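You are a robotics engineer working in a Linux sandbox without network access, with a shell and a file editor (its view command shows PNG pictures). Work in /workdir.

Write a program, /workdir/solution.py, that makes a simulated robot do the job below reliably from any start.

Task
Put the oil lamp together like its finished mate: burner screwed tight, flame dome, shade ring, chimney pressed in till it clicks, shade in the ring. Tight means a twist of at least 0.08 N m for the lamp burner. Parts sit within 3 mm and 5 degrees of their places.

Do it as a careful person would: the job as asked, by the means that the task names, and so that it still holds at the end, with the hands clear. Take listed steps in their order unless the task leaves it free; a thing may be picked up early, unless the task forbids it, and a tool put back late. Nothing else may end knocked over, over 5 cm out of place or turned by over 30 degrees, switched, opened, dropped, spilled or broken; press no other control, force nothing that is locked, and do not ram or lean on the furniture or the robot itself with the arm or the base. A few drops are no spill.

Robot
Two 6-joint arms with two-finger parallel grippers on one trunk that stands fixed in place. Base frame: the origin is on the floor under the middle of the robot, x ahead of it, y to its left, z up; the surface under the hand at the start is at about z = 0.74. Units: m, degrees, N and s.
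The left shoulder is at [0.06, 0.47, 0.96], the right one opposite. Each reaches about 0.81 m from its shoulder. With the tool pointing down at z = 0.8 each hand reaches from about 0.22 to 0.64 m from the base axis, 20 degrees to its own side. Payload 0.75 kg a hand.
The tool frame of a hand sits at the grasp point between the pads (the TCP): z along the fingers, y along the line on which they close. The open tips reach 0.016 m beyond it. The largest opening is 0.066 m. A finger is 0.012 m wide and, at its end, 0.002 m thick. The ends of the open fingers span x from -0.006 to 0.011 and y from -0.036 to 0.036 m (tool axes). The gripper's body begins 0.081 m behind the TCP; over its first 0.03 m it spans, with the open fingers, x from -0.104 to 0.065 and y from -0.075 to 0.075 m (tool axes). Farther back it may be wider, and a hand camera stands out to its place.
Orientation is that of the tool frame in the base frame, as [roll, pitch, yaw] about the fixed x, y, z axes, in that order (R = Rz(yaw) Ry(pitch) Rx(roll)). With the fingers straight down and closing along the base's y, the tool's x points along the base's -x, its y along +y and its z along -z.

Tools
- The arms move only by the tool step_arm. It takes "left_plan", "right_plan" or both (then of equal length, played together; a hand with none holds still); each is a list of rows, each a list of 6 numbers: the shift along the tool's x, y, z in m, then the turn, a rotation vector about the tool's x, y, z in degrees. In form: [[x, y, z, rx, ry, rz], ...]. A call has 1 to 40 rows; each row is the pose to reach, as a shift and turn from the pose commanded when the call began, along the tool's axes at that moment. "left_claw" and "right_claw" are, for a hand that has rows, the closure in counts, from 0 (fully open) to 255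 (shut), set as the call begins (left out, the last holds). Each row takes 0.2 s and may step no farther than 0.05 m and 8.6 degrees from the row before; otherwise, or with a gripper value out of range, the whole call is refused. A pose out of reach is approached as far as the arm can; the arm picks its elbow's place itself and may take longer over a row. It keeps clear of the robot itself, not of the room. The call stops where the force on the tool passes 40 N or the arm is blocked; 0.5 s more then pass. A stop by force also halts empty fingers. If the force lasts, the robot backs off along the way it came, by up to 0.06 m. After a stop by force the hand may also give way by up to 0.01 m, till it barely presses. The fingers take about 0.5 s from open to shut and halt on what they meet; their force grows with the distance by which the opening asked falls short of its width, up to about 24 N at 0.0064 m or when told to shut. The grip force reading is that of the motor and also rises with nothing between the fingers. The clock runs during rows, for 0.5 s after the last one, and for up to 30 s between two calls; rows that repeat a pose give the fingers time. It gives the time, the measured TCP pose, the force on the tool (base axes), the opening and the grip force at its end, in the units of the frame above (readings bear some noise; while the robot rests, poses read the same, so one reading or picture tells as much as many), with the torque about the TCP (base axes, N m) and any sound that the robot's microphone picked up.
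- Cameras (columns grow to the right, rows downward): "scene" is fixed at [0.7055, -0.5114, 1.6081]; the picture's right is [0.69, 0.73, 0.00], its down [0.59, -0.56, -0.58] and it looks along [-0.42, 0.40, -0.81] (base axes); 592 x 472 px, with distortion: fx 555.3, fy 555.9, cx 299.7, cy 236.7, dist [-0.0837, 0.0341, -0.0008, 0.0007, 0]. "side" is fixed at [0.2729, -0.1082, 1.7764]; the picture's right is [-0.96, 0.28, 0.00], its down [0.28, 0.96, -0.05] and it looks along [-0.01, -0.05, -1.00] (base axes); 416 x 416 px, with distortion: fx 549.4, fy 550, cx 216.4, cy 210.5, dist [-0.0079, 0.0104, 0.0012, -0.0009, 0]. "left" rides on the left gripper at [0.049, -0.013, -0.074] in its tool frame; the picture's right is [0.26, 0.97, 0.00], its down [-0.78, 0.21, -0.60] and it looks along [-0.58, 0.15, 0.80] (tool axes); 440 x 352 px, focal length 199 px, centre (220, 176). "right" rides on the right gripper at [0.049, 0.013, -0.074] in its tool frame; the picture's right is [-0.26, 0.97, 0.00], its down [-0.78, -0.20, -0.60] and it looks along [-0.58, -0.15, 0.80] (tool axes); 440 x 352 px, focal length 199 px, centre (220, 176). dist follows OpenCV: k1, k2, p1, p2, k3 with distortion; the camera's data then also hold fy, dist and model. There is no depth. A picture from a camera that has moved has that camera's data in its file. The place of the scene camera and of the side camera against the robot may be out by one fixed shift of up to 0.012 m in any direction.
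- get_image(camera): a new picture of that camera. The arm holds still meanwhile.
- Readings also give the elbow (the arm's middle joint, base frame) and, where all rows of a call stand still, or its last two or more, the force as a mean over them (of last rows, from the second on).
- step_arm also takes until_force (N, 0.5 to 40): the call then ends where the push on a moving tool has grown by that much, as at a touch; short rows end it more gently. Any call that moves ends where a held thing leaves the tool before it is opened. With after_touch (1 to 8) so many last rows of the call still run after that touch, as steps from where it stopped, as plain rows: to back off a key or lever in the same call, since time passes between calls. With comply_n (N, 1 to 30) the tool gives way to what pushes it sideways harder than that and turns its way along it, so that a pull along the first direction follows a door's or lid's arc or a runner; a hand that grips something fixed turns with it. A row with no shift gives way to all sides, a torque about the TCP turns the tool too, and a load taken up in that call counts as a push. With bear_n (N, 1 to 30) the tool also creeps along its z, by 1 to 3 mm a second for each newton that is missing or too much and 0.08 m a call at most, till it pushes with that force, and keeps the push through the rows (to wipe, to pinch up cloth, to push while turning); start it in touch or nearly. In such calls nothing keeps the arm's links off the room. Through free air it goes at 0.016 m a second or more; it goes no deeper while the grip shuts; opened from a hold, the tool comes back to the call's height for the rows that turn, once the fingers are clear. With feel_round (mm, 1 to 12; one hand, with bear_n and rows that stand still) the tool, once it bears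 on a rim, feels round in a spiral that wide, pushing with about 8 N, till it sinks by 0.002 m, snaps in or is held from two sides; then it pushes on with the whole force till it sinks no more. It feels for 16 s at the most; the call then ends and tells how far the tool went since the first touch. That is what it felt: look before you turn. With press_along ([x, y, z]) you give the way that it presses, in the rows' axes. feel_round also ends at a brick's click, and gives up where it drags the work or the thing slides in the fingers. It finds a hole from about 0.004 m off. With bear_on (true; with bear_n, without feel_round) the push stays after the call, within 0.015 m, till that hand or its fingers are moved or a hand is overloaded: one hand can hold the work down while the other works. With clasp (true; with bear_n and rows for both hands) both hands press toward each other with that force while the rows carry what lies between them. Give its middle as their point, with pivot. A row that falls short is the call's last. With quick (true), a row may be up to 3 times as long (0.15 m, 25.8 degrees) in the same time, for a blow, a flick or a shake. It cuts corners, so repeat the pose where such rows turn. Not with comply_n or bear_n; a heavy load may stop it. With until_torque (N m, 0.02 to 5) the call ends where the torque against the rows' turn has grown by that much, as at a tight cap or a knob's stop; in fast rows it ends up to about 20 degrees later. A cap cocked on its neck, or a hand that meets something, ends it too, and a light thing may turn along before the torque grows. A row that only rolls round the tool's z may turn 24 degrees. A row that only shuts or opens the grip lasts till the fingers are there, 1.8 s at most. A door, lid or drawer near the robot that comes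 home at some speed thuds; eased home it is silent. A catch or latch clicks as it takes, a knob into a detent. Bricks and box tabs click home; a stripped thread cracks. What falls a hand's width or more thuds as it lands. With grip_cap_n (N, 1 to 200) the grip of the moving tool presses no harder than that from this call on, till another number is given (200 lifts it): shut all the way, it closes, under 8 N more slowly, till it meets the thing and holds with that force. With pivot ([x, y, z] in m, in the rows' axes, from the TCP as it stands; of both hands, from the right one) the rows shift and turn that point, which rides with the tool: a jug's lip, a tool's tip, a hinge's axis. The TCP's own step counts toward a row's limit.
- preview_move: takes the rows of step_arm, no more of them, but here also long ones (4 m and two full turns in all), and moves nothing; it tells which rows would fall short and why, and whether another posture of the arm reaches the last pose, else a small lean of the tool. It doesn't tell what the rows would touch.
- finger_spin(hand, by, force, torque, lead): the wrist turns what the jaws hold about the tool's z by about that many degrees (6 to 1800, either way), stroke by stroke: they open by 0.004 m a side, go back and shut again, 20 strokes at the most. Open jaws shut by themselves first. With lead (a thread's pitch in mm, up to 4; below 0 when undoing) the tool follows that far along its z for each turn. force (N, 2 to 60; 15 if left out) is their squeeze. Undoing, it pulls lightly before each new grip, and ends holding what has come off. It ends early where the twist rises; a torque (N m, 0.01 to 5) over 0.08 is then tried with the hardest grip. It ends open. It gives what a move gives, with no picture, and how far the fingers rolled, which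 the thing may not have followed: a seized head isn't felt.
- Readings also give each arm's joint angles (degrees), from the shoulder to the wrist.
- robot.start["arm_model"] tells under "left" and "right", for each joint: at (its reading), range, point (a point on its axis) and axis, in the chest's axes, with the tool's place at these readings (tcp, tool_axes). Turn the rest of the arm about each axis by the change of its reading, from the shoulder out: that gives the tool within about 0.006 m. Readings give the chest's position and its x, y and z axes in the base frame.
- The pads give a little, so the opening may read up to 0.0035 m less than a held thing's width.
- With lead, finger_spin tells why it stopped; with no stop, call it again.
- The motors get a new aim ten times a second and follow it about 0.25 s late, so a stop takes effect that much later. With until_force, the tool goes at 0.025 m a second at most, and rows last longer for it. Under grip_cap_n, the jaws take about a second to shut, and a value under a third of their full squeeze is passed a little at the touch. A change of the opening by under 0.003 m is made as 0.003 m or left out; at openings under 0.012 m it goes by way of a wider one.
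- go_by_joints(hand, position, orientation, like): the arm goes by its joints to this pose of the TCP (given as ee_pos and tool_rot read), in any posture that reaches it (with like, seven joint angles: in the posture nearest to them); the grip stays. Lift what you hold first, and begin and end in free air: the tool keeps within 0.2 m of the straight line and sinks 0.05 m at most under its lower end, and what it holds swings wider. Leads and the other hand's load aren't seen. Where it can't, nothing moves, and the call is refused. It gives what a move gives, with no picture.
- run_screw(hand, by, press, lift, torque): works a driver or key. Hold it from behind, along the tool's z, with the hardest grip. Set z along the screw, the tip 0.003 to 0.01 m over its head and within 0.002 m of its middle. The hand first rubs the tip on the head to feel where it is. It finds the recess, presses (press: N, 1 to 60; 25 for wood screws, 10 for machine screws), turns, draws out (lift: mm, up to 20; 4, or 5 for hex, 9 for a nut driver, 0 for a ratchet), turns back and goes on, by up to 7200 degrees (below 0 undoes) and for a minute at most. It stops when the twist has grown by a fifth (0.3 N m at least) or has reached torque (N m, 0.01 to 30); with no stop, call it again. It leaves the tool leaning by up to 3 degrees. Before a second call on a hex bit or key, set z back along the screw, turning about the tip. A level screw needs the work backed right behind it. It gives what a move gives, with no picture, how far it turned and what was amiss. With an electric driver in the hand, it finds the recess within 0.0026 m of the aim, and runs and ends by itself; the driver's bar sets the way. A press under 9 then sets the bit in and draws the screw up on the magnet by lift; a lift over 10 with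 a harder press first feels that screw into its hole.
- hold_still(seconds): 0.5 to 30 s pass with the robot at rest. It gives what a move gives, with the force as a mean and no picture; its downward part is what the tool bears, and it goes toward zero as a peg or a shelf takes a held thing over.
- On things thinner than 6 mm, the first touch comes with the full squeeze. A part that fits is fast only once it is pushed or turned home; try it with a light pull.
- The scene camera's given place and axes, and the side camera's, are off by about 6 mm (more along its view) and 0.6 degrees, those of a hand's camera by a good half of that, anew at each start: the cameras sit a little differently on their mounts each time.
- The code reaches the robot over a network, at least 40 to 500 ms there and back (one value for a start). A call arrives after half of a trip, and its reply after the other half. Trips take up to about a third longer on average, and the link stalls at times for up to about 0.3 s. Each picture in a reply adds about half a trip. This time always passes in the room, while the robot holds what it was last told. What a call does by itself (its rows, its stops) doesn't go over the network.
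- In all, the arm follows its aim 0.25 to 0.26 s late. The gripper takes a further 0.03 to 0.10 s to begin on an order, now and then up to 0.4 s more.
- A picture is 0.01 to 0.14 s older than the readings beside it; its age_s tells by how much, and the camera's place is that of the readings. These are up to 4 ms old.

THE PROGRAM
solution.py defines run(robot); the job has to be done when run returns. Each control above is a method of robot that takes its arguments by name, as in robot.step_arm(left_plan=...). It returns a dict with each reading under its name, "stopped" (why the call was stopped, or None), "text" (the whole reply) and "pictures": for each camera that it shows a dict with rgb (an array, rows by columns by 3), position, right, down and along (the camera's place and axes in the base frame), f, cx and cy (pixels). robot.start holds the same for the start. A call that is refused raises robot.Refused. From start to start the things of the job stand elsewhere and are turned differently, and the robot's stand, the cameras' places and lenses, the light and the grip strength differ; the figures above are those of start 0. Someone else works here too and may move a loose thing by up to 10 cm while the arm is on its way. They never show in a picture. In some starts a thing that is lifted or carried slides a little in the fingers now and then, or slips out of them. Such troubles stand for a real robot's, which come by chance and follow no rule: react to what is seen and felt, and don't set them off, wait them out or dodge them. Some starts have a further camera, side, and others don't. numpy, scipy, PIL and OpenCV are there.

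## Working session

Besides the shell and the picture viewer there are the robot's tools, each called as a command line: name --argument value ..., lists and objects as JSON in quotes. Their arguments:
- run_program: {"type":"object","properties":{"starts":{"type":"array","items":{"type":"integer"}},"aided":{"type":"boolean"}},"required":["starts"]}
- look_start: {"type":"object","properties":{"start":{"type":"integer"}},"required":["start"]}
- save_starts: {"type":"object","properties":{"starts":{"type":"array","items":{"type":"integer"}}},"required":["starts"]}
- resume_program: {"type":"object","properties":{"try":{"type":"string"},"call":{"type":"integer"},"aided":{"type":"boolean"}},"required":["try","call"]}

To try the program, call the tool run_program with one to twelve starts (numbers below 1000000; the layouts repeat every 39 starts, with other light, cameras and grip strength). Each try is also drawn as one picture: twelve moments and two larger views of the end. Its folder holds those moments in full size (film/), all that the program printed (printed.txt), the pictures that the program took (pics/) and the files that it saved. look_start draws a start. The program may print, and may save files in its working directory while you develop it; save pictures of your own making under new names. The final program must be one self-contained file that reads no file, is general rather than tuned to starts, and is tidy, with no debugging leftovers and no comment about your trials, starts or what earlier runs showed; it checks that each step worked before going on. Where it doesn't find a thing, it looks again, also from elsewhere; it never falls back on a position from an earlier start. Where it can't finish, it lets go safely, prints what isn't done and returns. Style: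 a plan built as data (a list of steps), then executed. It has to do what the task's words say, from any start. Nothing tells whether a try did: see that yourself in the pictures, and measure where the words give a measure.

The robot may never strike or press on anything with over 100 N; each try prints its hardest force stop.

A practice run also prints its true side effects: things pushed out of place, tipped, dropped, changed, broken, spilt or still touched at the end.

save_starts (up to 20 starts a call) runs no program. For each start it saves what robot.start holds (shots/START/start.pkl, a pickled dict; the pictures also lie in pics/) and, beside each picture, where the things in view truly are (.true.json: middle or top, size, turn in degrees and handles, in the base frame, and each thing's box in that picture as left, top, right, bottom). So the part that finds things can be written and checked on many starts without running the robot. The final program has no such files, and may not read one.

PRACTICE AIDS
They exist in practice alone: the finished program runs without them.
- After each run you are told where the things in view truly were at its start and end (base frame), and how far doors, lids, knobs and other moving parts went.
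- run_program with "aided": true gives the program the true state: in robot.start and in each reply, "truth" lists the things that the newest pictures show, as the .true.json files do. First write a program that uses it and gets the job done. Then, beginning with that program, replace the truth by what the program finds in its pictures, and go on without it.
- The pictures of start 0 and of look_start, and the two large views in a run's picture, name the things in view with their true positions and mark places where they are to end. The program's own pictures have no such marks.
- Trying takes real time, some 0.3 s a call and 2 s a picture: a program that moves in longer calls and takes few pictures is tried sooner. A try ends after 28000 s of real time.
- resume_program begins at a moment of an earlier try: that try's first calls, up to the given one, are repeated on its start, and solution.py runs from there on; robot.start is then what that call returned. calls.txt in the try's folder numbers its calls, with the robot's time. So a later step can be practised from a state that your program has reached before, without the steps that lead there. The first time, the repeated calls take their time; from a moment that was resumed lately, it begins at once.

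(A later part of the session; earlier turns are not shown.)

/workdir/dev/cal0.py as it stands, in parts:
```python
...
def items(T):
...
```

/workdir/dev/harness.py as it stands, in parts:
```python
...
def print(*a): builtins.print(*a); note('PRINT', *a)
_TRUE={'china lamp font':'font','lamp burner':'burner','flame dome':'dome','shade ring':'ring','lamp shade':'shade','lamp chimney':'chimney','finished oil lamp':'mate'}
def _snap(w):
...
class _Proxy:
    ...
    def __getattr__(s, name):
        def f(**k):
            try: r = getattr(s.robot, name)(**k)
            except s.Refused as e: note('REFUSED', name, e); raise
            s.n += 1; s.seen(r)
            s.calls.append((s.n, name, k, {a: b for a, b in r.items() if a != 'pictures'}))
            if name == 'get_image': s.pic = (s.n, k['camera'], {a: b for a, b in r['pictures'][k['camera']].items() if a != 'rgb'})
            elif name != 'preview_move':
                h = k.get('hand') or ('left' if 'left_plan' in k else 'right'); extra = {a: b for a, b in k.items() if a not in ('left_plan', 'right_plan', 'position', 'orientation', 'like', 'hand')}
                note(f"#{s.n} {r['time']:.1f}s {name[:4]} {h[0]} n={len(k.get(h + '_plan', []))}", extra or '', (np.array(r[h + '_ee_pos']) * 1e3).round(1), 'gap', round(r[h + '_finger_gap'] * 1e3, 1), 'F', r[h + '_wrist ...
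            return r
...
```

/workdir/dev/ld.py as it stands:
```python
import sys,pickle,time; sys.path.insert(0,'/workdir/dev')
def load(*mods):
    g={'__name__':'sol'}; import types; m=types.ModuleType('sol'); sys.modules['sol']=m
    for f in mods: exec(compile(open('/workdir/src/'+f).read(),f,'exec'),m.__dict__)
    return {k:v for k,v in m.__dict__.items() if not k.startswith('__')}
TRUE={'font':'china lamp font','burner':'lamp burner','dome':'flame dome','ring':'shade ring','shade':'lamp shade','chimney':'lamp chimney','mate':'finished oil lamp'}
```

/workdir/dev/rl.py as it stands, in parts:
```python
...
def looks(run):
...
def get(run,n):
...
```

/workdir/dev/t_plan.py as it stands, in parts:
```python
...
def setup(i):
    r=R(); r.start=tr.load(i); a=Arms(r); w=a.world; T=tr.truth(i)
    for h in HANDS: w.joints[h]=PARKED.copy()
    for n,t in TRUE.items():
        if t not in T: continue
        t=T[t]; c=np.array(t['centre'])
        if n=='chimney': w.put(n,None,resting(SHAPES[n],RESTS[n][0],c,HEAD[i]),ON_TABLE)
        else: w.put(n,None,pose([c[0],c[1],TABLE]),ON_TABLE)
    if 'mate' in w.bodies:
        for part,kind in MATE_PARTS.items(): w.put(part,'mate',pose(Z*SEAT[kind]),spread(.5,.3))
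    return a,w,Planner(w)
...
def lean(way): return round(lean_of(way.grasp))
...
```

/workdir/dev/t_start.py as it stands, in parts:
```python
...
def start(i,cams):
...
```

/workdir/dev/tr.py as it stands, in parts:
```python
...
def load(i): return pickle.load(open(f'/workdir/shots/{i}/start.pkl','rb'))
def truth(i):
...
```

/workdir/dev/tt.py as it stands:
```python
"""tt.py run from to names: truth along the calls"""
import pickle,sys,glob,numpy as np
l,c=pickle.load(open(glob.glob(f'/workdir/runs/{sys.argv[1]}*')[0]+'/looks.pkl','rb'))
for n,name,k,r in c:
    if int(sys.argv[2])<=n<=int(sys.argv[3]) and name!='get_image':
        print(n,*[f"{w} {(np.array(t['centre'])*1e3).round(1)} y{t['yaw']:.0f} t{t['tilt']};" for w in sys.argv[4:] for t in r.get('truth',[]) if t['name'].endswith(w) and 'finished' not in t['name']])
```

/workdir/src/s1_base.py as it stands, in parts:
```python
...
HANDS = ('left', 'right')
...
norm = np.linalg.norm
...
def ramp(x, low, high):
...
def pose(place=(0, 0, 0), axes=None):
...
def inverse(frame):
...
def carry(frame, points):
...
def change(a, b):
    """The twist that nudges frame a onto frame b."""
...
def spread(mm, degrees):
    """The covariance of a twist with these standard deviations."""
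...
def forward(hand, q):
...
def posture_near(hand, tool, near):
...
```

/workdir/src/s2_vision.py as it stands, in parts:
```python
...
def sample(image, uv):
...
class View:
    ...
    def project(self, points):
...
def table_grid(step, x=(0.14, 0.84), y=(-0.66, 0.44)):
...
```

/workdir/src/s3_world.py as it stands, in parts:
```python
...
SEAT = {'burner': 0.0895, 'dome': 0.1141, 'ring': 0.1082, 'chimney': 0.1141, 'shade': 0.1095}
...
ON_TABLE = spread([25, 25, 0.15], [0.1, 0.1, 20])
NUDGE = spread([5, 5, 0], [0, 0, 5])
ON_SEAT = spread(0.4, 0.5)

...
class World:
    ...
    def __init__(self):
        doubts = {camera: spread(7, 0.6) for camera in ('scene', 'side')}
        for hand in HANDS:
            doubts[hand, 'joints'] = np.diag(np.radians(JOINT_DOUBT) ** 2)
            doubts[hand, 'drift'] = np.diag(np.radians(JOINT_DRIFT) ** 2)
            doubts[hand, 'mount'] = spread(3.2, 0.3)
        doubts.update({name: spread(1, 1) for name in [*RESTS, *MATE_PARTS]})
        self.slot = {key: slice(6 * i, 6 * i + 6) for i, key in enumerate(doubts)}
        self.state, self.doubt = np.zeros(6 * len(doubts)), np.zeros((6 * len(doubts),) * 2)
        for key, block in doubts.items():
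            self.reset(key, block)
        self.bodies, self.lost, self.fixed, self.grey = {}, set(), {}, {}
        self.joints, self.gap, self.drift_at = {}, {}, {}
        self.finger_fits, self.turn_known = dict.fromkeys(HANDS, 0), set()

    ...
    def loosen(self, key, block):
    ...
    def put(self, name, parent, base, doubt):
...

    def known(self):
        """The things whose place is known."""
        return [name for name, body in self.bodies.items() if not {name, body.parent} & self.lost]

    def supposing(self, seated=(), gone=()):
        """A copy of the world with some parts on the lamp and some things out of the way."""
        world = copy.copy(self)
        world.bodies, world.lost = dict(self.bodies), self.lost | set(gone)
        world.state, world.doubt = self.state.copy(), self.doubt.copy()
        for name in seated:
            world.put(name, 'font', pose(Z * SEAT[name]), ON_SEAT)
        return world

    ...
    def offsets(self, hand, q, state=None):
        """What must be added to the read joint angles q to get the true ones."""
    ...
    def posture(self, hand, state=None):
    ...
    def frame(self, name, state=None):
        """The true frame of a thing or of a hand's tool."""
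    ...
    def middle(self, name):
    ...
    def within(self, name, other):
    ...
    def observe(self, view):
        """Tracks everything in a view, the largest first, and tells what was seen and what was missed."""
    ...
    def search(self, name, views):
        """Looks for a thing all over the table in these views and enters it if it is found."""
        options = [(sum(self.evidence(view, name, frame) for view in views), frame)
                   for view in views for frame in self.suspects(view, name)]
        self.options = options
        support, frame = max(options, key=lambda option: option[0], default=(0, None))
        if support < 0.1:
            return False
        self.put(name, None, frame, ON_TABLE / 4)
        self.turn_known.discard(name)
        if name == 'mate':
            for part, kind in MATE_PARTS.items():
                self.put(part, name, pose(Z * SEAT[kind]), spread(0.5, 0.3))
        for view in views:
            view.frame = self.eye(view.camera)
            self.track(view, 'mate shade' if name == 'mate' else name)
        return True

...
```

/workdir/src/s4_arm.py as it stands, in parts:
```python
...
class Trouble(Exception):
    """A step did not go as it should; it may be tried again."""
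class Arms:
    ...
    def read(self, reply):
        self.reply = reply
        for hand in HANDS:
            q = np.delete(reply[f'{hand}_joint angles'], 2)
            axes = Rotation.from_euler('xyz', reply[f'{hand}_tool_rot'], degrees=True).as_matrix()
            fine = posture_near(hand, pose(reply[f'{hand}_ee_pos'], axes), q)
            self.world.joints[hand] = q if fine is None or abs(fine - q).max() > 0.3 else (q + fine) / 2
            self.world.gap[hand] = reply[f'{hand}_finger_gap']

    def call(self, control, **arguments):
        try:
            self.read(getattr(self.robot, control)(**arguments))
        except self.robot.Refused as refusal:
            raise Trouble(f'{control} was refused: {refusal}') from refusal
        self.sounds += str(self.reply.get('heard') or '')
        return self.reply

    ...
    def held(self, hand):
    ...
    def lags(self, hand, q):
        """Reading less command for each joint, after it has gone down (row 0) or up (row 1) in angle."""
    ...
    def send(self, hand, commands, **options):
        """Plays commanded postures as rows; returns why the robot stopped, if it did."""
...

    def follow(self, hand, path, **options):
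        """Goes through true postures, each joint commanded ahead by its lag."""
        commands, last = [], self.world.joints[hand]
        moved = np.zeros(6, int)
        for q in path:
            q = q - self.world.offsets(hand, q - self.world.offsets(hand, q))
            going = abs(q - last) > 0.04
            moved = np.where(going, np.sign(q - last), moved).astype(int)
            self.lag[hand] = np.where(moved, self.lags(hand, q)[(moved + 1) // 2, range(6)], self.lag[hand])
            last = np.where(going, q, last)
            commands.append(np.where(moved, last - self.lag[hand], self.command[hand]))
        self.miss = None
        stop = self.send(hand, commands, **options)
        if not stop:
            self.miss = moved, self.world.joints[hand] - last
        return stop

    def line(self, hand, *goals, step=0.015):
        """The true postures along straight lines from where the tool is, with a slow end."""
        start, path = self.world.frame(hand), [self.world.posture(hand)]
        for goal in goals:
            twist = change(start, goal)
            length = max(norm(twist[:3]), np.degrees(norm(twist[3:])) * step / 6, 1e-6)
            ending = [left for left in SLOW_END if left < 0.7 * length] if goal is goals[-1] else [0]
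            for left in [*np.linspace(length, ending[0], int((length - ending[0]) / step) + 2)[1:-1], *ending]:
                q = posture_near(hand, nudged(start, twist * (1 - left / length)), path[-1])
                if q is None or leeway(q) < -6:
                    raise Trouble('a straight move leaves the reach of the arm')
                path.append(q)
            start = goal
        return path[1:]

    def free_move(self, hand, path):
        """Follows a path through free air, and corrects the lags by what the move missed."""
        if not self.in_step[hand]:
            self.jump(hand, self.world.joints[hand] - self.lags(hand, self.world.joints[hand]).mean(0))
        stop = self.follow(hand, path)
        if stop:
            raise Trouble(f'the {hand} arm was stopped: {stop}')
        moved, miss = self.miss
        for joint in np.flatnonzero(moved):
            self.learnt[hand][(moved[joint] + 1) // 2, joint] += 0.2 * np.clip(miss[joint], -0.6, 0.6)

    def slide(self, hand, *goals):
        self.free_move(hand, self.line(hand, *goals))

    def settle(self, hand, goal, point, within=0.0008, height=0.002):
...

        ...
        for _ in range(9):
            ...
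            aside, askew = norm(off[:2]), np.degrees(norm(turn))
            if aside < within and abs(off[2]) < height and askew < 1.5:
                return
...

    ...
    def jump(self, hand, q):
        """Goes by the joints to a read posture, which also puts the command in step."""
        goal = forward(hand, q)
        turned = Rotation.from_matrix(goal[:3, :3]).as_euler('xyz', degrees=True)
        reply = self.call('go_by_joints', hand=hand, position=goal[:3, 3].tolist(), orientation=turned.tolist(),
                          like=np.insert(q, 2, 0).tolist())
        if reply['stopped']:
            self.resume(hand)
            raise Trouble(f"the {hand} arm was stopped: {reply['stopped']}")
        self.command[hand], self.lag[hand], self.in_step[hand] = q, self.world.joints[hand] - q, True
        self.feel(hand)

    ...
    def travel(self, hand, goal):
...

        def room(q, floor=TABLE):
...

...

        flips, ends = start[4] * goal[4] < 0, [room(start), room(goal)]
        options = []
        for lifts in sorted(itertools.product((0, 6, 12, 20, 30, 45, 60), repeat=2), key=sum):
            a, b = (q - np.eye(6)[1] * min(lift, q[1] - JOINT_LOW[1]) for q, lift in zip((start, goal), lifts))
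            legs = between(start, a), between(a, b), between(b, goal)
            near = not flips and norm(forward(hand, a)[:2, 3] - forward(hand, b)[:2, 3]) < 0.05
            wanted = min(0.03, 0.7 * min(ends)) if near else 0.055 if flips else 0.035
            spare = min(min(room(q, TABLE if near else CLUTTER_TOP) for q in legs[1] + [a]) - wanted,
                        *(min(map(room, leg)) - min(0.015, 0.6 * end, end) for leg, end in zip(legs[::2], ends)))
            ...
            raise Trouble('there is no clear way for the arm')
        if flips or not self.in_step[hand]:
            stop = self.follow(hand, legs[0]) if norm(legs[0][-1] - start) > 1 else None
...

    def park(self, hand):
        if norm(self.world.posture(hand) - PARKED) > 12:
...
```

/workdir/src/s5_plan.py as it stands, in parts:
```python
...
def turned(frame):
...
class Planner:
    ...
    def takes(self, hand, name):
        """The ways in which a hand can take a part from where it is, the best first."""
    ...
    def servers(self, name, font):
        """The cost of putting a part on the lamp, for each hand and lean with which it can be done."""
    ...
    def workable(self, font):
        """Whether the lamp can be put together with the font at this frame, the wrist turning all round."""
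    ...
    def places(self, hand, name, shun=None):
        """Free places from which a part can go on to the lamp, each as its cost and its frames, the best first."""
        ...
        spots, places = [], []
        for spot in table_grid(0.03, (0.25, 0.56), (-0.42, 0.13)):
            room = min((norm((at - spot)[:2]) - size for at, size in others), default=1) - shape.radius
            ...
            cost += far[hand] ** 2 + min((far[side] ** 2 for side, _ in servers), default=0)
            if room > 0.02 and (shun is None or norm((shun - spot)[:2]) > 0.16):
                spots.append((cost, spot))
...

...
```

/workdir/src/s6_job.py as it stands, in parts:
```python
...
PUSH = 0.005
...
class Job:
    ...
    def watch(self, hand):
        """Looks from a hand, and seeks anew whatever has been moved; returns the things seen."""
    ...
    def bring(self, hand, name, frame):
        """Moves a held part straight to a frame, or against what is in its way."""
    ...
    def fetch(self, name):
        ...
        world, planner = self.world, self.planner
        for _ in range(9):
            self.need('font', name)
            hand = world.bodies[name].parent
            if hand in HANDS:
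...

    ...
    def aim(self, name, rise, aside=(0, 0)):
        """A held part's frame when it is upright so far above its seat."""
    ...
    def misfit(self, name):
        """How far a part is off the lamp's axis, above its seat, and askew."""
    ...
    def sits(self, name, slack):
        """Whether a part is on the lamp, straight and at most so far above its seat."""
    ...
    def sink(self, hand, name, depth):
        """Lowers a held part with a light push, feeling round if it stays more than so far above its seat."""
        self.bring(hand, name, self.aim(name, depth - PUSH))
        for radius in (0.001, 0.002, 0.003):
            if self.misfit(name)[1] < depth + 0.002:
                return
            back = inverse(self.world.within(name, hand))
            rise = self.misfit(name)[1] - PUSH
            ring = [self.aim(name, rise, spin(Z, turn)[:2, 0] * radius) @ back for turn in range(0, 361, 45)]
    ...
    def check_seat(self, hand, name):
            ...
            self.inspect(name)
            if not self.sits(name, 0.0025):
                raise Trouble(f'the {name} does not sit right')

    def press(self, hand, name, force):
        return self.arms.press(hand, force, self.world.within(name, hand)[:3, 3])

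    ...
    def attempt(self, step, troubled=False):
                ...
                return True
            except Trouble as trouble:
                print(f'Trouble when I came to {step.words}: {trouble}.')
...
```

```bash
cd /workdir; python3 dev/tt.py 027_start3 128 140 ring font | cut -c1-150; python3 dev/tt.py 027_start3 153 163 ring font | cut -c1-150; cd dev; cat > t_set.py <<'E'
from t_ref import *
run,n0,n1,name,rise=sys.argv[1],int(sys.argv[2]),int(sys.argv[3]),sys.argv[4],float(sys.argv[5])
w,v,t=get(run,n0); w.observe(v); hand=v.camera
part,seat=w.frame(name),w.frame('font')@pose(Z*(SEAT[name]+rise)); held=w.within(name,hand)
goal=pose(seat[:3,3],cv2.Rodrigues(np.cross(part[:3,2],seat[:3,2]))[0]@part[:3,:3])@inverse(held)
for n,nm,k,r in looks(run)[1]:
    if n0<=n<=n1:
        w.joints[hand]=np.delete(r[hand+'_joint angles'],2); now=w.frame(hand)
        print(n,w.joints[hand],'off',(carry(goal,held[:3,3])-carry(now,held[:3,3]))*1e3,np.degrees(change(now,goal)[3:]),r[hand+'_wrist_force'])
print(posture_near(hand,goal,w.posture(hand))-w.offsets(hand,w.joints[hand]))
E
python3 t_set.py 027_start4 32 41 burner 0.011;  python3 t_set.py 027_start3 128 135 ring 0.0
```

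```text
129 ring [ 400. -395.  862.] y-116 t26; font [ 394. -395.  788.] y167 t0;
130 ring [ 397. -395.  863.] y-117 t25; font [ 393. -395.  788.] y167 t0;
131 ring [ 398. -395.  862.] y-117 t26; font [ 393. -395.  788.] y167 t0;
132 ring [ 395. -395.  863.] y-118 t25; font [ 392. -395.  789.] y167 t1;
133 ring [ 397. -396.  862.] y-118 t26; font [ 393. -395.  788.] y166 t0;
134 ring [ 394. -395.  863.] y-119 t26; font [ 392. -395.  789.] y165 t1;
135 ring [ 396. -396.  863.] y-120 t27; font [ 392. -396.  788.] y165 t0;
136 ring [ 396. -396.  862.] y-120 t27; font [ 392. -396.  788.] y165 t0;
137 ring [ 395. -394.  912.] y-119 t26; font [ 392. -396.  788.] y165 t0;
139 ring [ 392. -396.  907.] y-118 t27; font [ 392. -396.  788.] y165 t0;
154 ring [ 393. -395.  857.] y-5 t3; font [ 392. -396.  788.] y165 t0;
155 ring [ 393. -395.  857.] y-5 t3; font [ 392. -396.  788.] y165 t0;
156 ring [ 393. -395.  857.] y-5 t4; font [ 392. -396.  788.] y165 t0;
157 ring [ 393. -395.  857.] y-6 t4; font [ 392. -396.  788.] y165 t0;
158 ring [ 393. -395.  857.] y-6 t4; font [ 392. -396.  788.] y165 t0;
159 ring [ 393. -395.  856.] y-7 t5; font [ 392. -396.  788.] y165 t0;
160 ring [ 393. -395.  856.] y-7 t6; font [ 392. -396.  788.] y165 t0;
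161 ring [ 393. -395.  856.] y-7 t6; font [ 392. -396.  788.] y165 t0;
162 ring [ 393. -396.  853.] y-8 t2; font [ 392. -396.  788.] y165 t0;
163 ring [ 393. -396.  853.] y-8 t0; font [ 392. -396.  788.] y165 t0;Traceback (most recent call last):
  File "/workdir/dev/t_set.py", line 8, in <module>
    w.joints[hand]=np.delete(r[hand+'_joint angles'],2); now=w.frame(hand)
                             ~^^^^^^^^^^^^^^^^^^^^^^
KeyError: 'right_joint angles'
Traceback (most recent call last):
  File "/workdir/dev/t_set.py", line 8, in <module>
    w.joints[hand]=np.delete(r[hand+'_joint angles'],2); now=w.frame(hand)
                             ~^^^^^^^^^^^^^^^^^^^^^^
KeyError: 'right_joint angles'
```

```bash
cd /workdir/dev; sed -i 's/if n0<=n<=n1:/if n0<=n<=n1 and nm!="get_image":/' t_set.py; python3 t_set.py 027_start4 32 41 burner 0.011;  python3 t_set.py 027_start3 128 135 ring 0.0; python3 rl.py 027_start3 128:ring:60 128:ring:60- 153:ring:60 153:ring:60- c2 s460
```

```text
33 [  29.7   47.4   52.7   -1.    79.4 -109.8] off [ 0.58 -0.59 -0.66] [ 0.19  0.09 -0.05] [-1.1, -0.7, 2.7]
34 [  29.7   47.5   53.    -1.1   79.1 -109.8] off [ 0.83 -0.01  1.84] [ 0.32  0.05 -0.08] [-0.4, -1.6, 0.9]
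35 [  29.7   47.6   53.    -1.3   79.  -109.8] off [0.29 0.57 2.78] [ 0.49  0.14 -0.12] [-13.5, -7.8, -0.1]
36 [  29.4   47.6   52.7   -0.5   79.4 -110.2] off [0.49 0.48 1.35] [-0.15 -0.33 -0.06] [-3.3, -2.0, 1.9]
37 [  29.4   47.6   52.7   -0.5   79.4 -110.2] off [0.49 0.48 1.35] [-0.15 -0.33 -0.06] [-6.7, -3.5, 1.0]
38 [  29.4   47.7   52.7   -0.5   79.4 -110.2] off [0.68 0.58 2.32] [-0.1  -0.42 -0.06] [-6.6, -3.8, 1.7]
39 [  29.5   47.7   52.4   -0.9   79.4 -110.1] off [-0.89  0.37  0.73] [ 0.1   0.04 -0.14] [5.2, 3.6, 2.7]
40 [  29.5   47.7   52.9   -0.8   79.7 -110.1] off [2.46 1.78 3.29] [ 0.4  -0.71 -0.11] [-3.8, -2.9, -0.5]
41 [  29.5   47.7   53.3   -0.7   79.1 -110.1] off [2.32 1.26 5.37] [ 0.22 -0.58 -0.1 ] [-13.3, -7.2, -2.5]
[  29.54   47.48   52.67   -0.79   79.34 -109.95]
129 [ 12.5  -2.1 134.9  -1.9  24.8   9.6] off [-8.58  1.14 -6.7 ] [-0.16  2.06 -0.19] [-4.1, -3.8, 21.3]
130 [ 12.7  -2.5 134.9  -1.6  26.   10. ] off [-4.78  0.48 -7.47] [-0.28  1.22  0.24] [11.4, 1.2, 0.0]
131 [ 12.7  -2.4 135.   -2.2  25.3  10.6] off [-6.58  0.93 -7.33] [-0.22  1.76  0.36] [-2.7, -2.6, 14.7]
132 [ 12.8  -2.8 135.2  -1.8  26.   10.7] off [-3.2   0.56 -7.72] [-0.39  1.21  0.66] [11.1, 2.3, 0.6]
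133 [ 12.6  -2.5 135.2  -2.2  25.2  11.2] off [-5.84  1.67 -7.02] [-0.43  1.73  1.01] [-1.6, -2.6, 14.3]
134 [ 12.9  -2.9 135.3  -2.4  26.1  12.2] off [-2.48  1.12 -7.7 ] [-0.46  1.13  1.56] [9.7, 2.3, 1.4]
135 [ 13.1  -2.7 135.3  -3.6  25.6  13.9] off [-4.14  1.38 -7.27] [-0.32  1.54  2.09] [-5.5, -2.6, 16.7]
[ 12.96  -1.62 135.34  -1.61  25.93  10.04]
```

View /workdir/out/g.png

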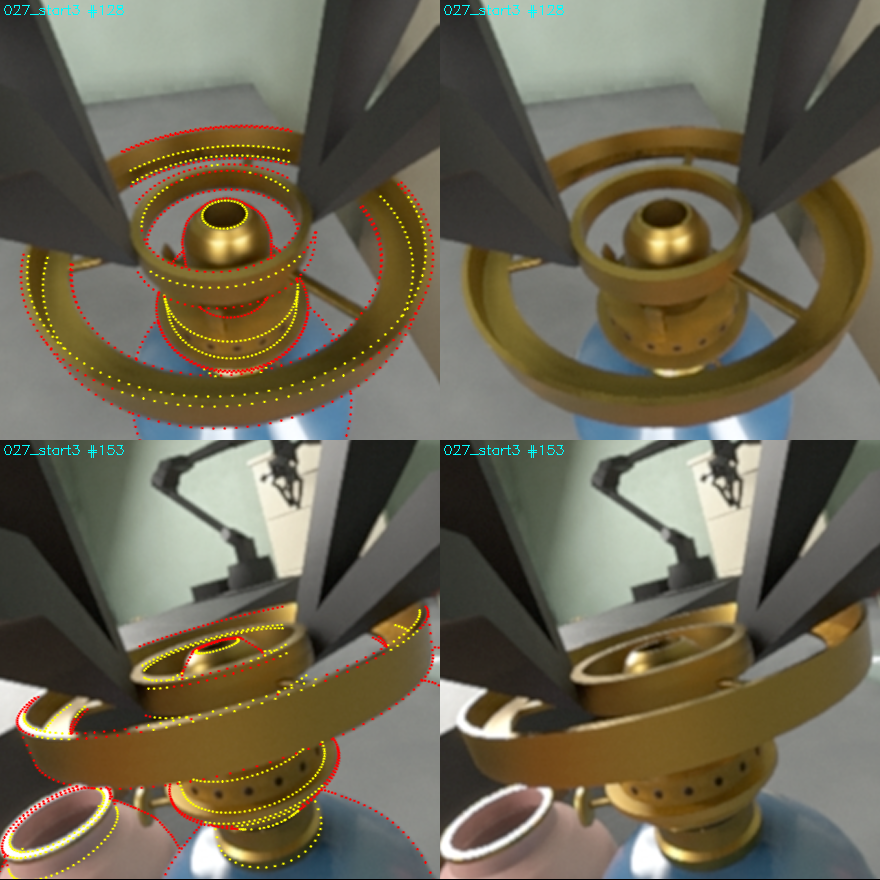

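```bash
cd /workdir; cat > dev/ed.py <<'E'
"""small editing helper"""
class F:
    def __init__(s,n):
        import glob; s.p=n if '/' in n else glob.glob(f'/workdir/src/s{n}*')[0]; s.s=open(s.p).read()
    def rep(s,a,b):
        assert s.s.count(a)==1,(s.s.count(a),a); s.s=s.s.replace(a,b); open(s.p,'w').write(s.s); return s
    def cut(s,a,b,new):
        assert s.s.count(a)==1,(s.s.count(a),a); i=s.s.index(a); j=s.s.index(b,i+1); s.s=s.s[:i]+new+s.s[j:]; open(s.p,'w').write(s.s); return s
E
cd dev; python3 - <<'E'
from ed import F
f=F('4')
f.rep('''        try:
            self.read(getattr(self.robot, control)(**arguments))
        except self.robot.Refused as refusal:
            raise Trouble(f'{control} was refused: {refusal}') from refusal
''','''        self.read(getattr(self.robot, control)(**arguments))
''')
f.cut("    def follow(self, hand, path, **options):","    def line(self",'''    def follow(self, hand, path, learn=False):
        """Goes through true postures, each joint commanded ahead by its lag; may learn from what it misses."""
        commands, last = [], self.world.joints[hand]
        moved = np.zeros(6, int)
        for q in path:
            q = q - self.world.offsets(hand, q - self.world.offsets(hand, q))
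            going = abs(q - last) > 0.04
            moved = np.where(going, np.sign(q - last), moved).astype(int)
            self.lag[hand] = np.where(moved, self.lags(hand, q)[(moved + 1) // 2, range(6)], self.lag[hand])
            last = np.where(going, q, last)
            commands.append(np.where(moved, last - self.lag[hand], self.command[hand]))
        stop = self.send(hand, commands)
        if learn and not stop:
            miss = np.clip(self.world.joints[hand] - last, -0.6, 0.6)
            self.learnt[hand][(moved + 1) // 2, range(6)] += 0.2 * miss * abs(moved)
        return stop

''')
f.cut("    def free_move(self","    def slide(self",'''    def free_move(self, hand, path, learn=True):
        """Follows a path through free air."""
        if not self.in_step[hand]:
            self.jump(hand, self.world.joints[hand] - self.lags(hand, self.world.joints[hand]).mean(0))
        stop = self.follow(hand, path, learn)
        if stop:
            raise Trouble(f'the {hand} arm was stopped: {stop}')

''')
f.rep('''        for _ in range(9):
            now = self.world.frame(hand)
''','''        for slack in np.linspace(1, 3, 10):
            now = self.world.frame(hand)
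''')
f.rep("if aside < within and abs(off[2]) < height and askew < 1.5:","if aside < within * slack and abs(off[2]) < height * slack ** 0.5 and askew < 1.5:")
f.rep('''        """Goes by the joints to a read posture, which also puts the command in step."""
''','''        """Goes by the joints to a read posture, where the robot allows it; that puts the command in step."""
''')
f.rep('''        reply = self.call('go_by_joints', hand=hand, position=goal[:3, 3].tolist(), orientation=turned.tolist(),
                          like=np.insert(q, 2, 0).tolist())
''','''        try:
            reply = self.call('go_by_joints', hand=hand, position=goal[:3, 3].tolist(),
                              orientation=turned.tolist(), like=np.insert(q, 2, 0).tolist())
        except self.robot.Refused:
            return
''')
f.rep("        flips, ends = start[4] * goal[4] < 0, [room(start), room(goal)]\n        options = []\n","        ends, options = [room(start), room(goal)], []\n")
f.rep('''            near = not flips and norm(forward(hand, a)[:2, 3] - forward(hand, b)[:2, 3]) < 0.05
            wanted = min(0.03, 0.7 * min(ends)) if near else 0.055 if flips else 0.035
''','''            near = max(norm(forward(hand, q)[:2, 3] - forward(hand, a)[:2, 3]) for q in legs[1]) < 0.05
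            wanted = min(0.03, 0.7 * min(ends)) if near else 0.035
''')
f.cut("        if flips or not self.in_step[hand]:","    def park(",'''        path = [q for leg, a in zip(legs, (start, legs[0][-1], legs[1][-1])) if norm(leg[-1] - a) > 0.01 for q in leg]
        if path:
            self.free_move(hand, path, learn=False)

''')
f=F('3')
f.rep("self.finger_fits, self.turn_known = dict.fromkeys(HANDS, 0), set()","self.finger_fits, self.turn_known, self.stood = dict.fromkeys(HANDS, 0), set(), []")
f.rep('''        self.put(name, None, frame, ON_TABLE / 4)
''','''        self.put(name, None, frame, ON_TABLE / 4)
        self.stood.append(self.middle(name)[:2])
''')
f.rep('''    def known(self):
''','''    def seat(self, name):
        """Enters a part as centred on its seat, from where it helps to place the lamp."""
        self.put(name, 'font', pose(Z * SEAT[name]), ON_SEAT)
        self.loosen('font', NUDGE / 25)

    def on_table(self, spot):
        """Whether a spot is sure to be on the table, since things have stood round it."""
        hull = cv2.convexHull(np.float32(self.stood))
        return cv2.pointPolygonTest(hull, tuple(spot[:2]), True) > -0.015

    def known(self):
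''')
f.rep("            world.put(name, 'font', pose(Z * SEAT[name]), ON_SEAT)\n","            world.seat(name)\n")
f.rep("ON_SEAT = spread(0.4, 0.5)","ON_SEAT = spread([0.25, 0.25, 0.4], 0.3)")
f=F('5')
f.rep("if room > 0.02 and (shun is None","if room > 0.02 and world.on_table(spot) and (shun is None")
f.rep("table_grid(0.03, (0.25, 0.56), (-0.42, 0.13))","table_grid(0.025, (0.25, 0.56), (-0.45, 0.13))")
f=F('6')
f.rep('''            if not self.sits(name, 0.0025):
                raise Trouble(f'the {name} does not sit right')

    def press(''','''            if not self.sits(name, 0.0025):
                raise Trouble(f'the {name} does not sit right')
        self.world.seat(name)

    def press(''')
f.rep("except Trouble as trouble:","except (Trouble, self.arms.robot.Refused) as trouble:")
f.rep('''        self.bring(hand, name, self.aim(name, depth - PUSH))
        for radius''','''        self.bring(hand, name, self.aim(name, depth - PUSH))
        if self.misfit(name)[1] > depth + 0.002:
            self.watch(hand)
            if self.misfit(name)[2] > 10:
                raise Trouble(f'the {name} has turned in the fingers')
        for radius''')
F('/workdir/dev/t_plan.py').rep("    if 'mate' in w.bodies:\n","    w.stood=[w.middle(n)[:2] for n in w.bodies]\n    if 'mate' in w.bodies:\n")
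E
(python3 t_plan.py "range(0,20)" > ../out/p0.txt &  python3 t_plan.py "range(20,39)" > ../out/p1.txt; wait); cat ../out/p0.txt ../out/p1.txt
```

```text
0 bu:r0(0.4) do:r20(0.6) ri:r20(0.8) ch>r76(1.6)[ 0.35 -0.07] ch:r10(0.3) sh:r20(0.4) 5s
1 bu:r0(0.5) do:r20(0.5) ri>l20(3.3)[ 0.33 -0.05] ri:r20(0.5) ch>r-97(4.9)[ 0.53 -0.4 ]L ch>r-68(1.5)[ 0.53 -0.4 ] ch:r10(0.3) sh:r20(0.5) 8s
2 bu:r0(0.6) do:r20(0.8) ri:l20(0.6) ch>r-68(1.8)[ 0.45 -0.1 ] ch:r10(0.3) sh:r20(0.3) 6s
3 bu:r0(0.6) do:r10(0.4) ri:r20(1.1) ch>r76(2.3)[ 0.4  -0.12] ch:r10(0.2) sh:r20(0.7) 5s
4 bu:r0(0.8) do:r20(0.5) ri>l40(5.8)[ 0.4  -0.02] ri:r20(0.4) ch>r-68(1.5)[ 0.4  -0.37] ch:r10(0.3) sh:r20(0.5) 6s
5 fo>r10(0.6)[ 0.45 -0.07] bu>r30(6.0)[ 0.55 -0.15] bu:r0(1.4) do:l30(0.9) ri:l30(1.1) ch>r113(4.5)[ 0.53 -0.25]L ch>r68(1.9)[ 0.55 -0.25] ch:r10(0.3) sh:r20(0.5) 10s
6 bu:r0(0.4) do:r20(0.7) ri:r20(0.3) ch>r76(1.9)[ 0.4  -0.12] ch:r10(0.3) sh:r20(0.4) 7s
7 bu>r20(1.8)[ 0.45 -0.15] bu:r0(0.5) do:r20(0.6) ri:r20(0.4) ch>l68(1.9)[0.35 0.  ] ch:r10(0.3) sh:r20(0.6) 6s
8 bu:r0(0.5) do:r10(0.6) ri:l20(0.4) ch>r98(3.9)[ 0.4 -0.2]L ch>r76(1.5)[ 0.45 -0.15] ch:r10(0.3) sh:r20(0.6) 12s
9 bu:r0(1.5) do:r10(0.8) ri:l20(0.7) ch>r88(4.0)[ 0.53 -0.2 ] ch:r10(0.3) sh:r20(0.5) 6s
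10 bu>r20(2.8)[ 0.5  -0.15] bu:r0(0.6) do:l20(0.3) ri:l20(0.6) ch>r-97(3.6)[ 0.45 -0.25]L ch>r68(1.4)[ 0.45 -0.25] ch:r10(0.3) sh:r20(0.6) 13s
11 fo>r20(0.8)[ 0.38 -0.07] bu:r0(1.4) ch>r88(9.3)[0.5  0.03] do>r40(3.1)[ 0.5  -0.17] do:r20(0.4) ri:l20(0.5) ch:l30(0.9) sh:r20(0.5) 5s
12 fo>r10(1.4)[0.4 0. ] bu:r0(0.6) do:l30(1.5) ri:l20(0.4) ch>r-68(2.0)[ 0.45 -0.15] ch:r20(0.5) sh:r30(0.8) 5s
13 bu:r0(1.0) do:r10(0.5) ri:r30(1.9) ch>r68(2.7)[ 0.55 -0.3 ] ch:r10(0.3) sh:r20(0.5) 8s
14 bu>l20(4.4)[ 0.38 -0.07] bu:r0(0.5) do:r10(0.5) ri:r20(0.4) ch>r76(2.9)[ 0.5 -0.3] ch:r10(0.3) sh:r30(0.7) 7s
15 fo>r10(0.5)[ 0.43 -0.12] bu>l10(1.5)[0.33 0.03] bu:r0(0.8) do:r20(0.9) ri>l10(1.0)[0.33 0.05] ri:r20(0.3) ch>r113(6.2)[ 0.33 -0.25]L ch>r-68(1.6)[ 0.33 -0.25] ch:r10(0.2) sh:r20(0.4) 14s
16 bu:r0(0.5) do:r20(1.2) ri>l10(2.8)[ 0.3  -0.02] ri:r10(0.5) ch>r-68(2.0)[ 0.4  -0.02] ch:r10(0.3) sh:r20(0.5) 8s
17 bu>r30(4.1)[ 0.45 -0.27] bu:r0(0.4) do:r20(0.6) ri>l20(3.4)[0.38 0.1 ] ri:r20(1.1) ch>r-68(1.5)[ 0.38 -0.32] ch:r10(0.3) sh:r20(0.3) 7s
18 bu:r0(0.7) do:r20(0.6) ri:r20(0.4) ch>r76(1.4)[ 0.45 -0.45] ch:r10(0.2) sh:r20(0.4) 4s
19 burner:STUCK do:r30(1.6) ri:l20(0.8) ch>r128(5.0)[ 0.5 -0.2]L ch>r76(2.5)[ 0.5 -0.2] ch:r30(1.1) sh:r40(1.3) 6s
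20 bu:r0(0.4) do:l20(0.6) ri:l20(0.4) ch>r-68(2.2)[ 0.43 -0.22] ch:r10(0.3) sh:r20(0.6) 8s
21 bu>l20(4.2)[ 0.43 -0.02] bu:r0(1.1) do:r20(1.0) ri>l20(3.7)[0.48 0.03] ri:r20(1.0) ch>l-68(2.5)[0.33 0.1 ] ch:r20(0.6) sh:r20(0.3) 7s
22 bu:r0(0.4) do:r20(0.4) ri:r20(0.6) ch>r-68(2.1)[ 0.4  -0.22] ch:r10(0.3) sh:r20(0.6) 7s
23 burner:STUCK do:r20(0.7) ri:l20(1.2) ch>r68(1.7)[ 0.53 -0.27] ch:r20(0.6) sh:r30(0.8) 6s
24 bu>l10(2.0)[0.38 0.  ] bu:r0(0.9) do:r20(0.3) ri>l30(2.1)[0.38 0.05] ri:r20(0.4) ch>r-68(2.8)[ 0.53 -0.2 ] ch:r10(0.3) sh:r20(0.4) 7s
25 bu:r0(1.6) do:r20(0.6) ri:l30(1.0) ch>r76(1.7)[ 0.33 -0.17] ch:r10(0.3) sh:r20(0.6) 7s
26 bu:r0(1.0) do:r20(0.5) ri:l30(1.0) ch>r-113(4.1)[ 0.35 -0.37]L ch>r-68(1.6)[ 0.35 -0.37] ch:r10(0.2) sh:r20(0.4) 9s
27 bu>r30(4.0)[ 0.53 -0.17] bu:r0(0.6) do:r30(1.3) ri:l30(1.4) ch>l88(5.4)[0.43 0.03] ch:r20(0.6) sh:r20(0.5) 4s
28 bu:r0(1.1) do:r20(0.7) ri:r20(0.4) ch>r76(1.6)[ 0.33 -0.07] ch:r10(0.3) sh:r20(0.6) 7s
29 bu:r0(0.5) do:r20(0.7) ri:r30(1.2) ch>r68(1.3)[ 0.48 -0.45] ch:r10(0.3) sh:r20(0.5) 5s
30 bu>r20(3.3)[ 0.33 -0.2 ] bu:r0(0.4) do:r20(0.7) ri:r20(0.4) ch>r88(4.1)[ 0.33 -0.05] ch:r10(0.3) sh:r20(0.6) 9s
31 fo>r20(1.5)[ 0.5 -0.1] bu:r0(0.6) do:r20(0.5) ri:l40(3.1) ch>r-68(1.8)[ 0.5  -0.25] ch:r10(0.4) sh:r20(0.5) 6s
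32 fo:STUCK burner:STUCK do>r20(3.4)[ 0.45 -0.05] do:l30(1.2) ri:l30(1.3) ch>r128(6.0)[ 0.45 -0.07]L ch>r-75(4.0)[ 0.45 -0.07]L ch>r-75(3.8)[ 0.45 -0.07]L ch>r-75(3.8)[ 0.45 -0.07]L shade:STUCK 7s
33 bu:r0(0.6) do:r20(0.5) ri>l20(2.2)[0.43 0.  ] ri:r20(0.4) chimney:STUCK sh:r20(0.3) 1s
34 bu:r0(1.2) do:r10(0.6) ri>l20(3.0)[0.48 0.03] ri:r20(1.0) ch>r68(1.3)[ 0.38 -0.3 ] ch:r10(0.2) sh:r20(0.3) 7s
35 bu:r0(0.6) do:r20(0.7) ri:r20(0.3) ch>r68(1.6)[ 0.48 -0.22] ch:r20(0.5) sh:r20(0.6) 5s
36 bu:r0(0.8) do:r20(0.5) ri>l20(1.5)[0.33 0.  ] ri:r20(0.3) ch>r-68(1.5)[ 0.5  -0.25] ch:r10(0.2) sh:r20(0.5) 6s
37 bu:r0(0.4) do:r20(0.8) ri:r20(0.5) ch>r76(2.9)[ 0.33 -0.07] ch:r10(0.3) sh:r20(0.5) 8s
38 bu:r0(0.5) do:r20(0.6) ri:r30(1.2) ch>r-97(4.0)[ 0.38 -0.05]L ch>r-68(1.8)[ 0.38 -0.05] ch:r10(0.3) sh:r20(0.6) 16s
```

```bash
cd /workdir/dev; cat t_start.py tr.py viz.py; cat > t_tab.py <<'E'
from t_start import *
ims=[]
for i in eval(sys.argv[1]):
    st=tr.load(i); st,w,V=start(i,['scene']); v=V[0]
    g=table_grid(0.004,(0.1,0.8),(-0.7,0.3)); n=len(np.arange(0.1,0.8,0.004))
    im=sample(v.image,v.project(g).reshape(-1,n,2)); im=np.ascontiguousarray(im.transpose(1,0,2)[::-1,::-1]).astype(np.uint8)
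    m=tr.truth(i).get('finished oil lamp'); cv2.putText(im,f"{i} {np.round(m['centre'][:2],2) if m else ''}",(3,14),0,0.4,(255,255,0),1); ims.append(im[...,::-1])
while len(ims)%5: ims.append(ims[0]*0)
cv2.imwrite('/workdir/out/g.png',np.vstack([np.hstack(ims[k:k+5]) for k in range(0,len(ims),5)]))
E
python3 t_tab.py "range(0,39,2)"
```

```text
from ld import *
globals().update(load('s1_base.py','s2_vision.py','s3_world.py'))
import tr
np.set_printoptions(linewidth=200,suppress=True,precision=1)
def start(i,cams):
    st=tr.load(i); w=World()
    for h in HANDS: w.joints[h]=np.delete(st[h+'_joint angles'],2); w.gap[h]=st[h+'_finger_gap']
    return st,w,[w.view(c,st['pictures'][c]) for c in cams]
if __name__=='__main__':
  cams=sys.argv[1].split(',')
  for i in eval(sys.argv[2]):
    t0=time.time(); st,w,V=start(i,cams); T=tr.truth(i); o=[]
    for n in('mate','shade','font','ring','burner','dome','chimney'):
        ok=w.search(n,V); t=T.get(TRUE[n]); ev=sorted([e for e,f in w.options],reverse=True)
        if not ok: o.append(f'{n} ---({ev[0] if ev else 0:.2f})'); continue
        e=norm(w.middle(n)[:2]-t['centre'][:2])*1e3 if t else -1
        far=[x for x,f in w.options if norm(f[:2,3]-w.frame(n)[:2,3])>0.045]
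        o.append(f'{n[:2]} {e:.0f}{"!!" if e>22 else ""}({ev[0]:.2f}/{max(far,default=0):.2f})')
    print(i,' '.join(o),f'{time.time()-t0:.1f}s',flush=True)
import json,glob,pickle,numpy as np
def load(i): return pickle.load(open(f'/workdir/shots/{i}/start.pkl','rb'))
def truth(i):
    th={}
    for f in glob.glob(f'/workdir/shots/{i}/pics/*.true.json'):
        for t in json.load(open(f))['things']: th[t['name']]=t
    return th
import cv2,numpy as np
from grid import grid
def overlay(v,lines,box=None,z=2,g=0.8,flip=False,img=None):
    if box is None: box=(0,0,v.image.shape[1],v.image.shape[0])
    x0,y0,x1,y1=box; M=np.array([[-z,0,x1*z],[0,-z,y1*z]],float) if flip else np.array([[z,0,-x0*z],[0,z,-y0*z]],float)
    src=(255*(v.image[...,::-1]/255.)**g).astype(np.uint8) if img is None else cv2.cvtColor((img*255).astype(np.uint8),cv2.COLOR_GRAY2BGR)
    im=cv2.warpAffine(src,M,(int((x1-x0)*z),int((y1-y0)*z)),flags=cv2.INTER_CUBIC)
    for L,col in lines:
        for u,r in zip(L.uv@M[:,:2].T+M[:,2],L.rim): cv2.circle(im,(int(u[0]*8),int(u[1]*8)),5,col if r else (0,255,255),-1,cv2.LINE_AA,3)
    return im
```

View /workdir/out/g.png

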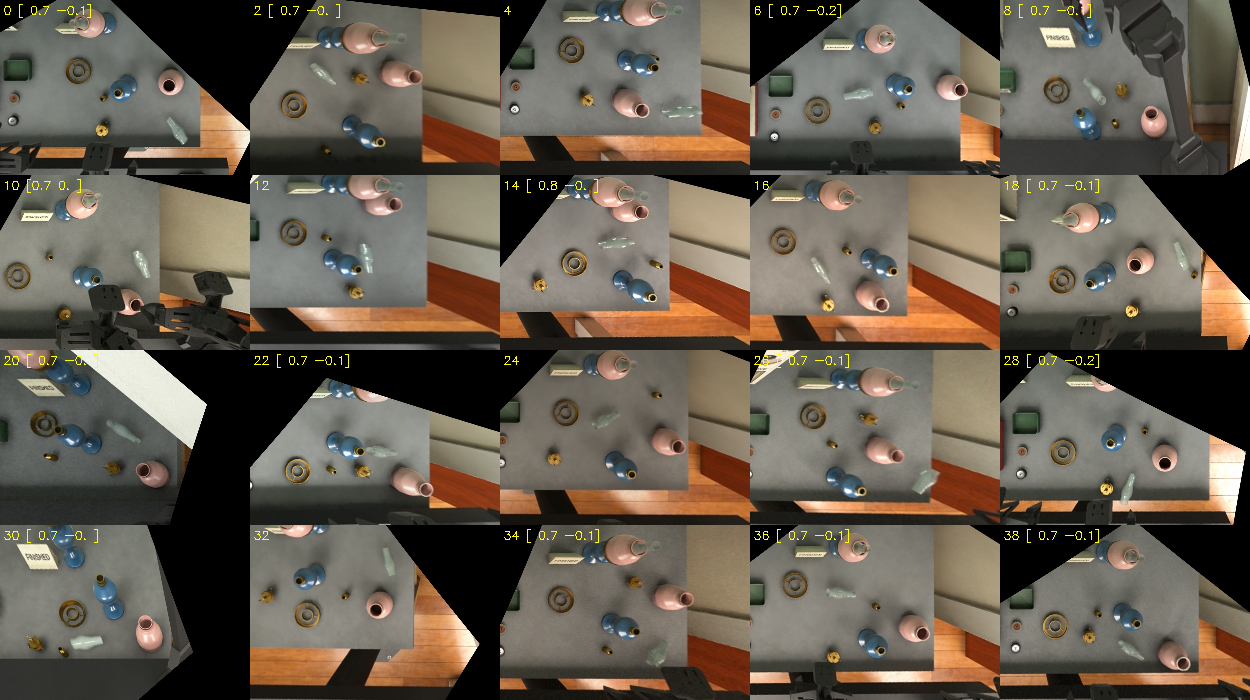

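```bash
cd /workdir/dev; python3 - <<'E'
from ed import F
f=F('3')
f.cut("    def on_table(self, spot):","    def known(self):",'''    def inland(self, spot):
        """How far a spot lies within the rectangle of table on which things have been seen standing."""
        return min(*(spot[:2] - np.min(self.stood, 0)), *(np.max(self.stood, 0) - spot[:2]))

''')
f=F('5')
f.rep("if room > 0.02 and world.on_table(spot) and (shun is None","cost += 0.4 * ramp(world.inland(spot), 0.05, -0.015) ** 2\n            if room > 0.02 and world.inland(spot) > -0.015 and (shun is None")
E
(python3 t_plan.py "[1,5,8,9,10,11,15,19]" > ../out/p0.txt &  python3 t_plan.py "[23,26,27,30,32,33,38]" > ../out/p1.txt; wait); cat ../out/p0.txt ../out/p1.txt
```

```text
1 bu:r0(0.5) do:r20(0.5) ri>l20(1.9)[0.35 0.05] ri:r20(0.3) ch>r-97(5.0)[ 0.55 -0.35]L ch>r-68(1.7)[ 0.55 -0.35] ch:r10(0.3) sh:r20(0.5) 9s
5 fo>r10(0.6)[ 0.45 -0.07] bu>r30(5.7)[0.38 0.03] bu:r0(1.5) do:l30(0.9) ri:l30(1.1) ch>r113(4.6)[ 0.53 -0.22]L ch>r-68(2.1)[ 0.53 -0.22] ch:r10(0.3) sh:r20(0.5) 11s
8 bu:r0(0.5) do:r10(0.6) ri:l20(0.4) ch>r98(3.9)[ 0.4 -0.2]L ch>r68(1.5)[ 0.43 -0.15] ch:r10(0.3) sh:r20(0.6) 13s
9 bu:r0(1.5) do:r10(0.8) ri:l20(0.7) ch>r88(4.0)[ 0.55 -0.25] ch:r10(0.3) sh:r20(0.5) 7s
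10 bu>r20(2.8)[ 0.5  -0.15] bu:r0(0.6) do:l20(0.3) ri:l20(0.6) ch>r-97(3.6)[ 0.45 -0.22]L ch>r-68(1.4)[ 0.45 -0.22] ch:r10(0.3) sh:r20(0.6) 13s
11 fo>r20(0.8)[ 0.38 -0.07] bu:r0(1.4) ch>r88(7.0)[0.3  0.13] do>r40(3.1)[ 0.5  -0.17] do:r20(0.4) ri:l20(0.5) ch:r20(0.7) sh:r20(0.5) 6s
15 fo>r10(0.5)[ 0.43 -0.12] bu>l10(1.5)[0.33 0.03] bu:r0(0.8) do:r20(0.9) ri>l10(1.0)[0.33 0.05] ri:r20(0.3) ch>r113(6.2)[ 0.33 -0.25]L ch>r-68(1.6)[ 0.33 -0.25] ch:r10(0.2) sh:r20(0.4) 16s
19 burner:STUCK do:r30(1.6) ri:l20(0.8) ch>r128(4.9)[ 0.45 -0.22]L ch>r76(2.3)[ 0.45 -0.22] ch:r30(1.2) sh:r40(1.3) 8s
23 burner:STUCK do:r20(0.7) ri:l20(1.2) ch>r68(1.9)[ 0.53 -0.27] ch:r20(0.6) sh:r30(0.8) 6s
26 bu:r0(1.0) do:r20(0.5) ri:l30(1.0) ch>r-113(4.0)[ 0.4  -0.37]L ch>r68(1.5)[ 0.43 -0.37] ch:r10(0.2) sh:r20(0.4) 11s
27 bu>r30(3.2)[ 0.55 -0.22] bu:r0(0.6) do:r30(1.3) ri:l30(1.4) ch>l88(5.2)[0.4  0.03] ch:r10(0.4) sh:r20(0.5) 5s
30 bu>r20(2.3)[ 0.55 -0.3 ] bu:r0(0.5) do:r20(0.7) ri:r20(0.4) ch>r88(4.1)[ 0.33 -0.05] ch:r10(0.3) sh:r20(0.6) 10s
32 fo>l30(4.0)[ 0.43 -0.05] burner:STUCK do:r20(1.5) ri:l20(0.4) sh>r40(6.1)[0.43 0.13] ch>r128(4.9)[ 0.48 -0.22]L ch>r68(1.4)[ 0.48 -0.22] ch:r10(0.3) sh:l40(1.4) 11s
33 bu:r0(0.6) do:r20(0.5) ri>l20(2.4)[0.43 0.  ] ri:r20(0.4) chimney:STUCK sh:r20(0.3) 1s
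38 bu:r0(0.5) do:r20(0.6) ri:r30(1.2) ch>r-97(3.8)[ 0.45 -0.35]L ch>r-68(1.5)[ 0.45 -0.35] ch:r10(0.2) sh:r20(0.6) 14s
```

```bash
cd /workdir/dev; sed -n '1,/^def lean/p' t_plan.py > t_p2.py; cat >> t_p2.py <<'E'
for i in (19,23,32):
    a,w,p=setup(i); print(i,*[f'{n}{w.middle(n)[:2]}' for n in w.bodies if ' ' not in n],'workable',p.workable(w.frame('font')),'servers',{k:round(float(v),2) for k,v in p.servers('burner',w.frame('font')).items()})
    for h in HANDS:
        t=p.takes(h,'burner'); pl=p.places(h,'burner')
        print('  ',h,[(round(float(x.cost),1),lean(x)) for x in t],[(round(float(c),1),f[0][:2,3].round(2).tolist()) for c,f in pl[:5]])
E
python3 t_p2.py
```

```text
19 font[0.42 0.06] burner[ 0.46 -0.1 ] dome[ 0.58 -0.02] ring[0.57 0.09] shade[ 0.57 -0.34] chimney[ 0.58 -0.15] workable True servers {('left', 0): 0.3}
   left [] [(22.9, [0.43, -0.1]), (23.1, [0.43, -0.07]), (23.1, [0.45, -0.07]), (23.3, [0.45, -0.1]), (23.4, [0.43, -0.12])]
   right [(0.2, 10), (0.3, 20), (0.6, 0), (0.9, 30), (1.6, 40)] [(21.7, [0.43, -0.1]), (21.8, [0.43, -0.12]), (21.9, [0.45, -0.1]), (22.1, [0.45, -0.07]), (22.2, [0.43, -0.15])]
23 font[0.37 0.05] burner[ 0.6  -0.19] dome[ 0.37 -0.27] ring[0.52 0.03] shade[ 0.45 -0.14] chimney[ 0.52 -0.28] workable True servers {('left', 0): 0.3}
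   left [] [(25.6, [0.55, -0.07]), (26.7, [0.55, -0.1]), (28.9, [0.55, -0.17])]
   right [(0.7, 10), (1.0, 20), (1.5, 30), (2.1, 40)] [(24.2, [0.55, -0.07]), (24.9, [0.55, -0.1]), (25.7, [0.55, -0.17])]
32 font[0.59 0.04] burner[0.52 0.22] dome[ 0.51 -0.08] ring[0.43 0.07] shade[ 0.48 -0.22] chimney[ 0.65 -0.25] workable False servers {}
   left [(0.2, 10), (0.4, 20), (0.5, 0), (0.9, 30), (1.7, 40)] [(22.1, [0.43, -0.05]), (22.3, [0.43, -0.07]), (22.6, [0.43, -0.1]), (22.8, [0.48, -0.02]), (22.8, [0.45, -0.05])]
   right [] [(21.3, [0.43, -0.1]), (21.4, [0.43, -0.07]), (21.5, [0.43, -0.05]), (22.2, [0.45, -0.05]), (22.4, [0.43, -0.12])]
```

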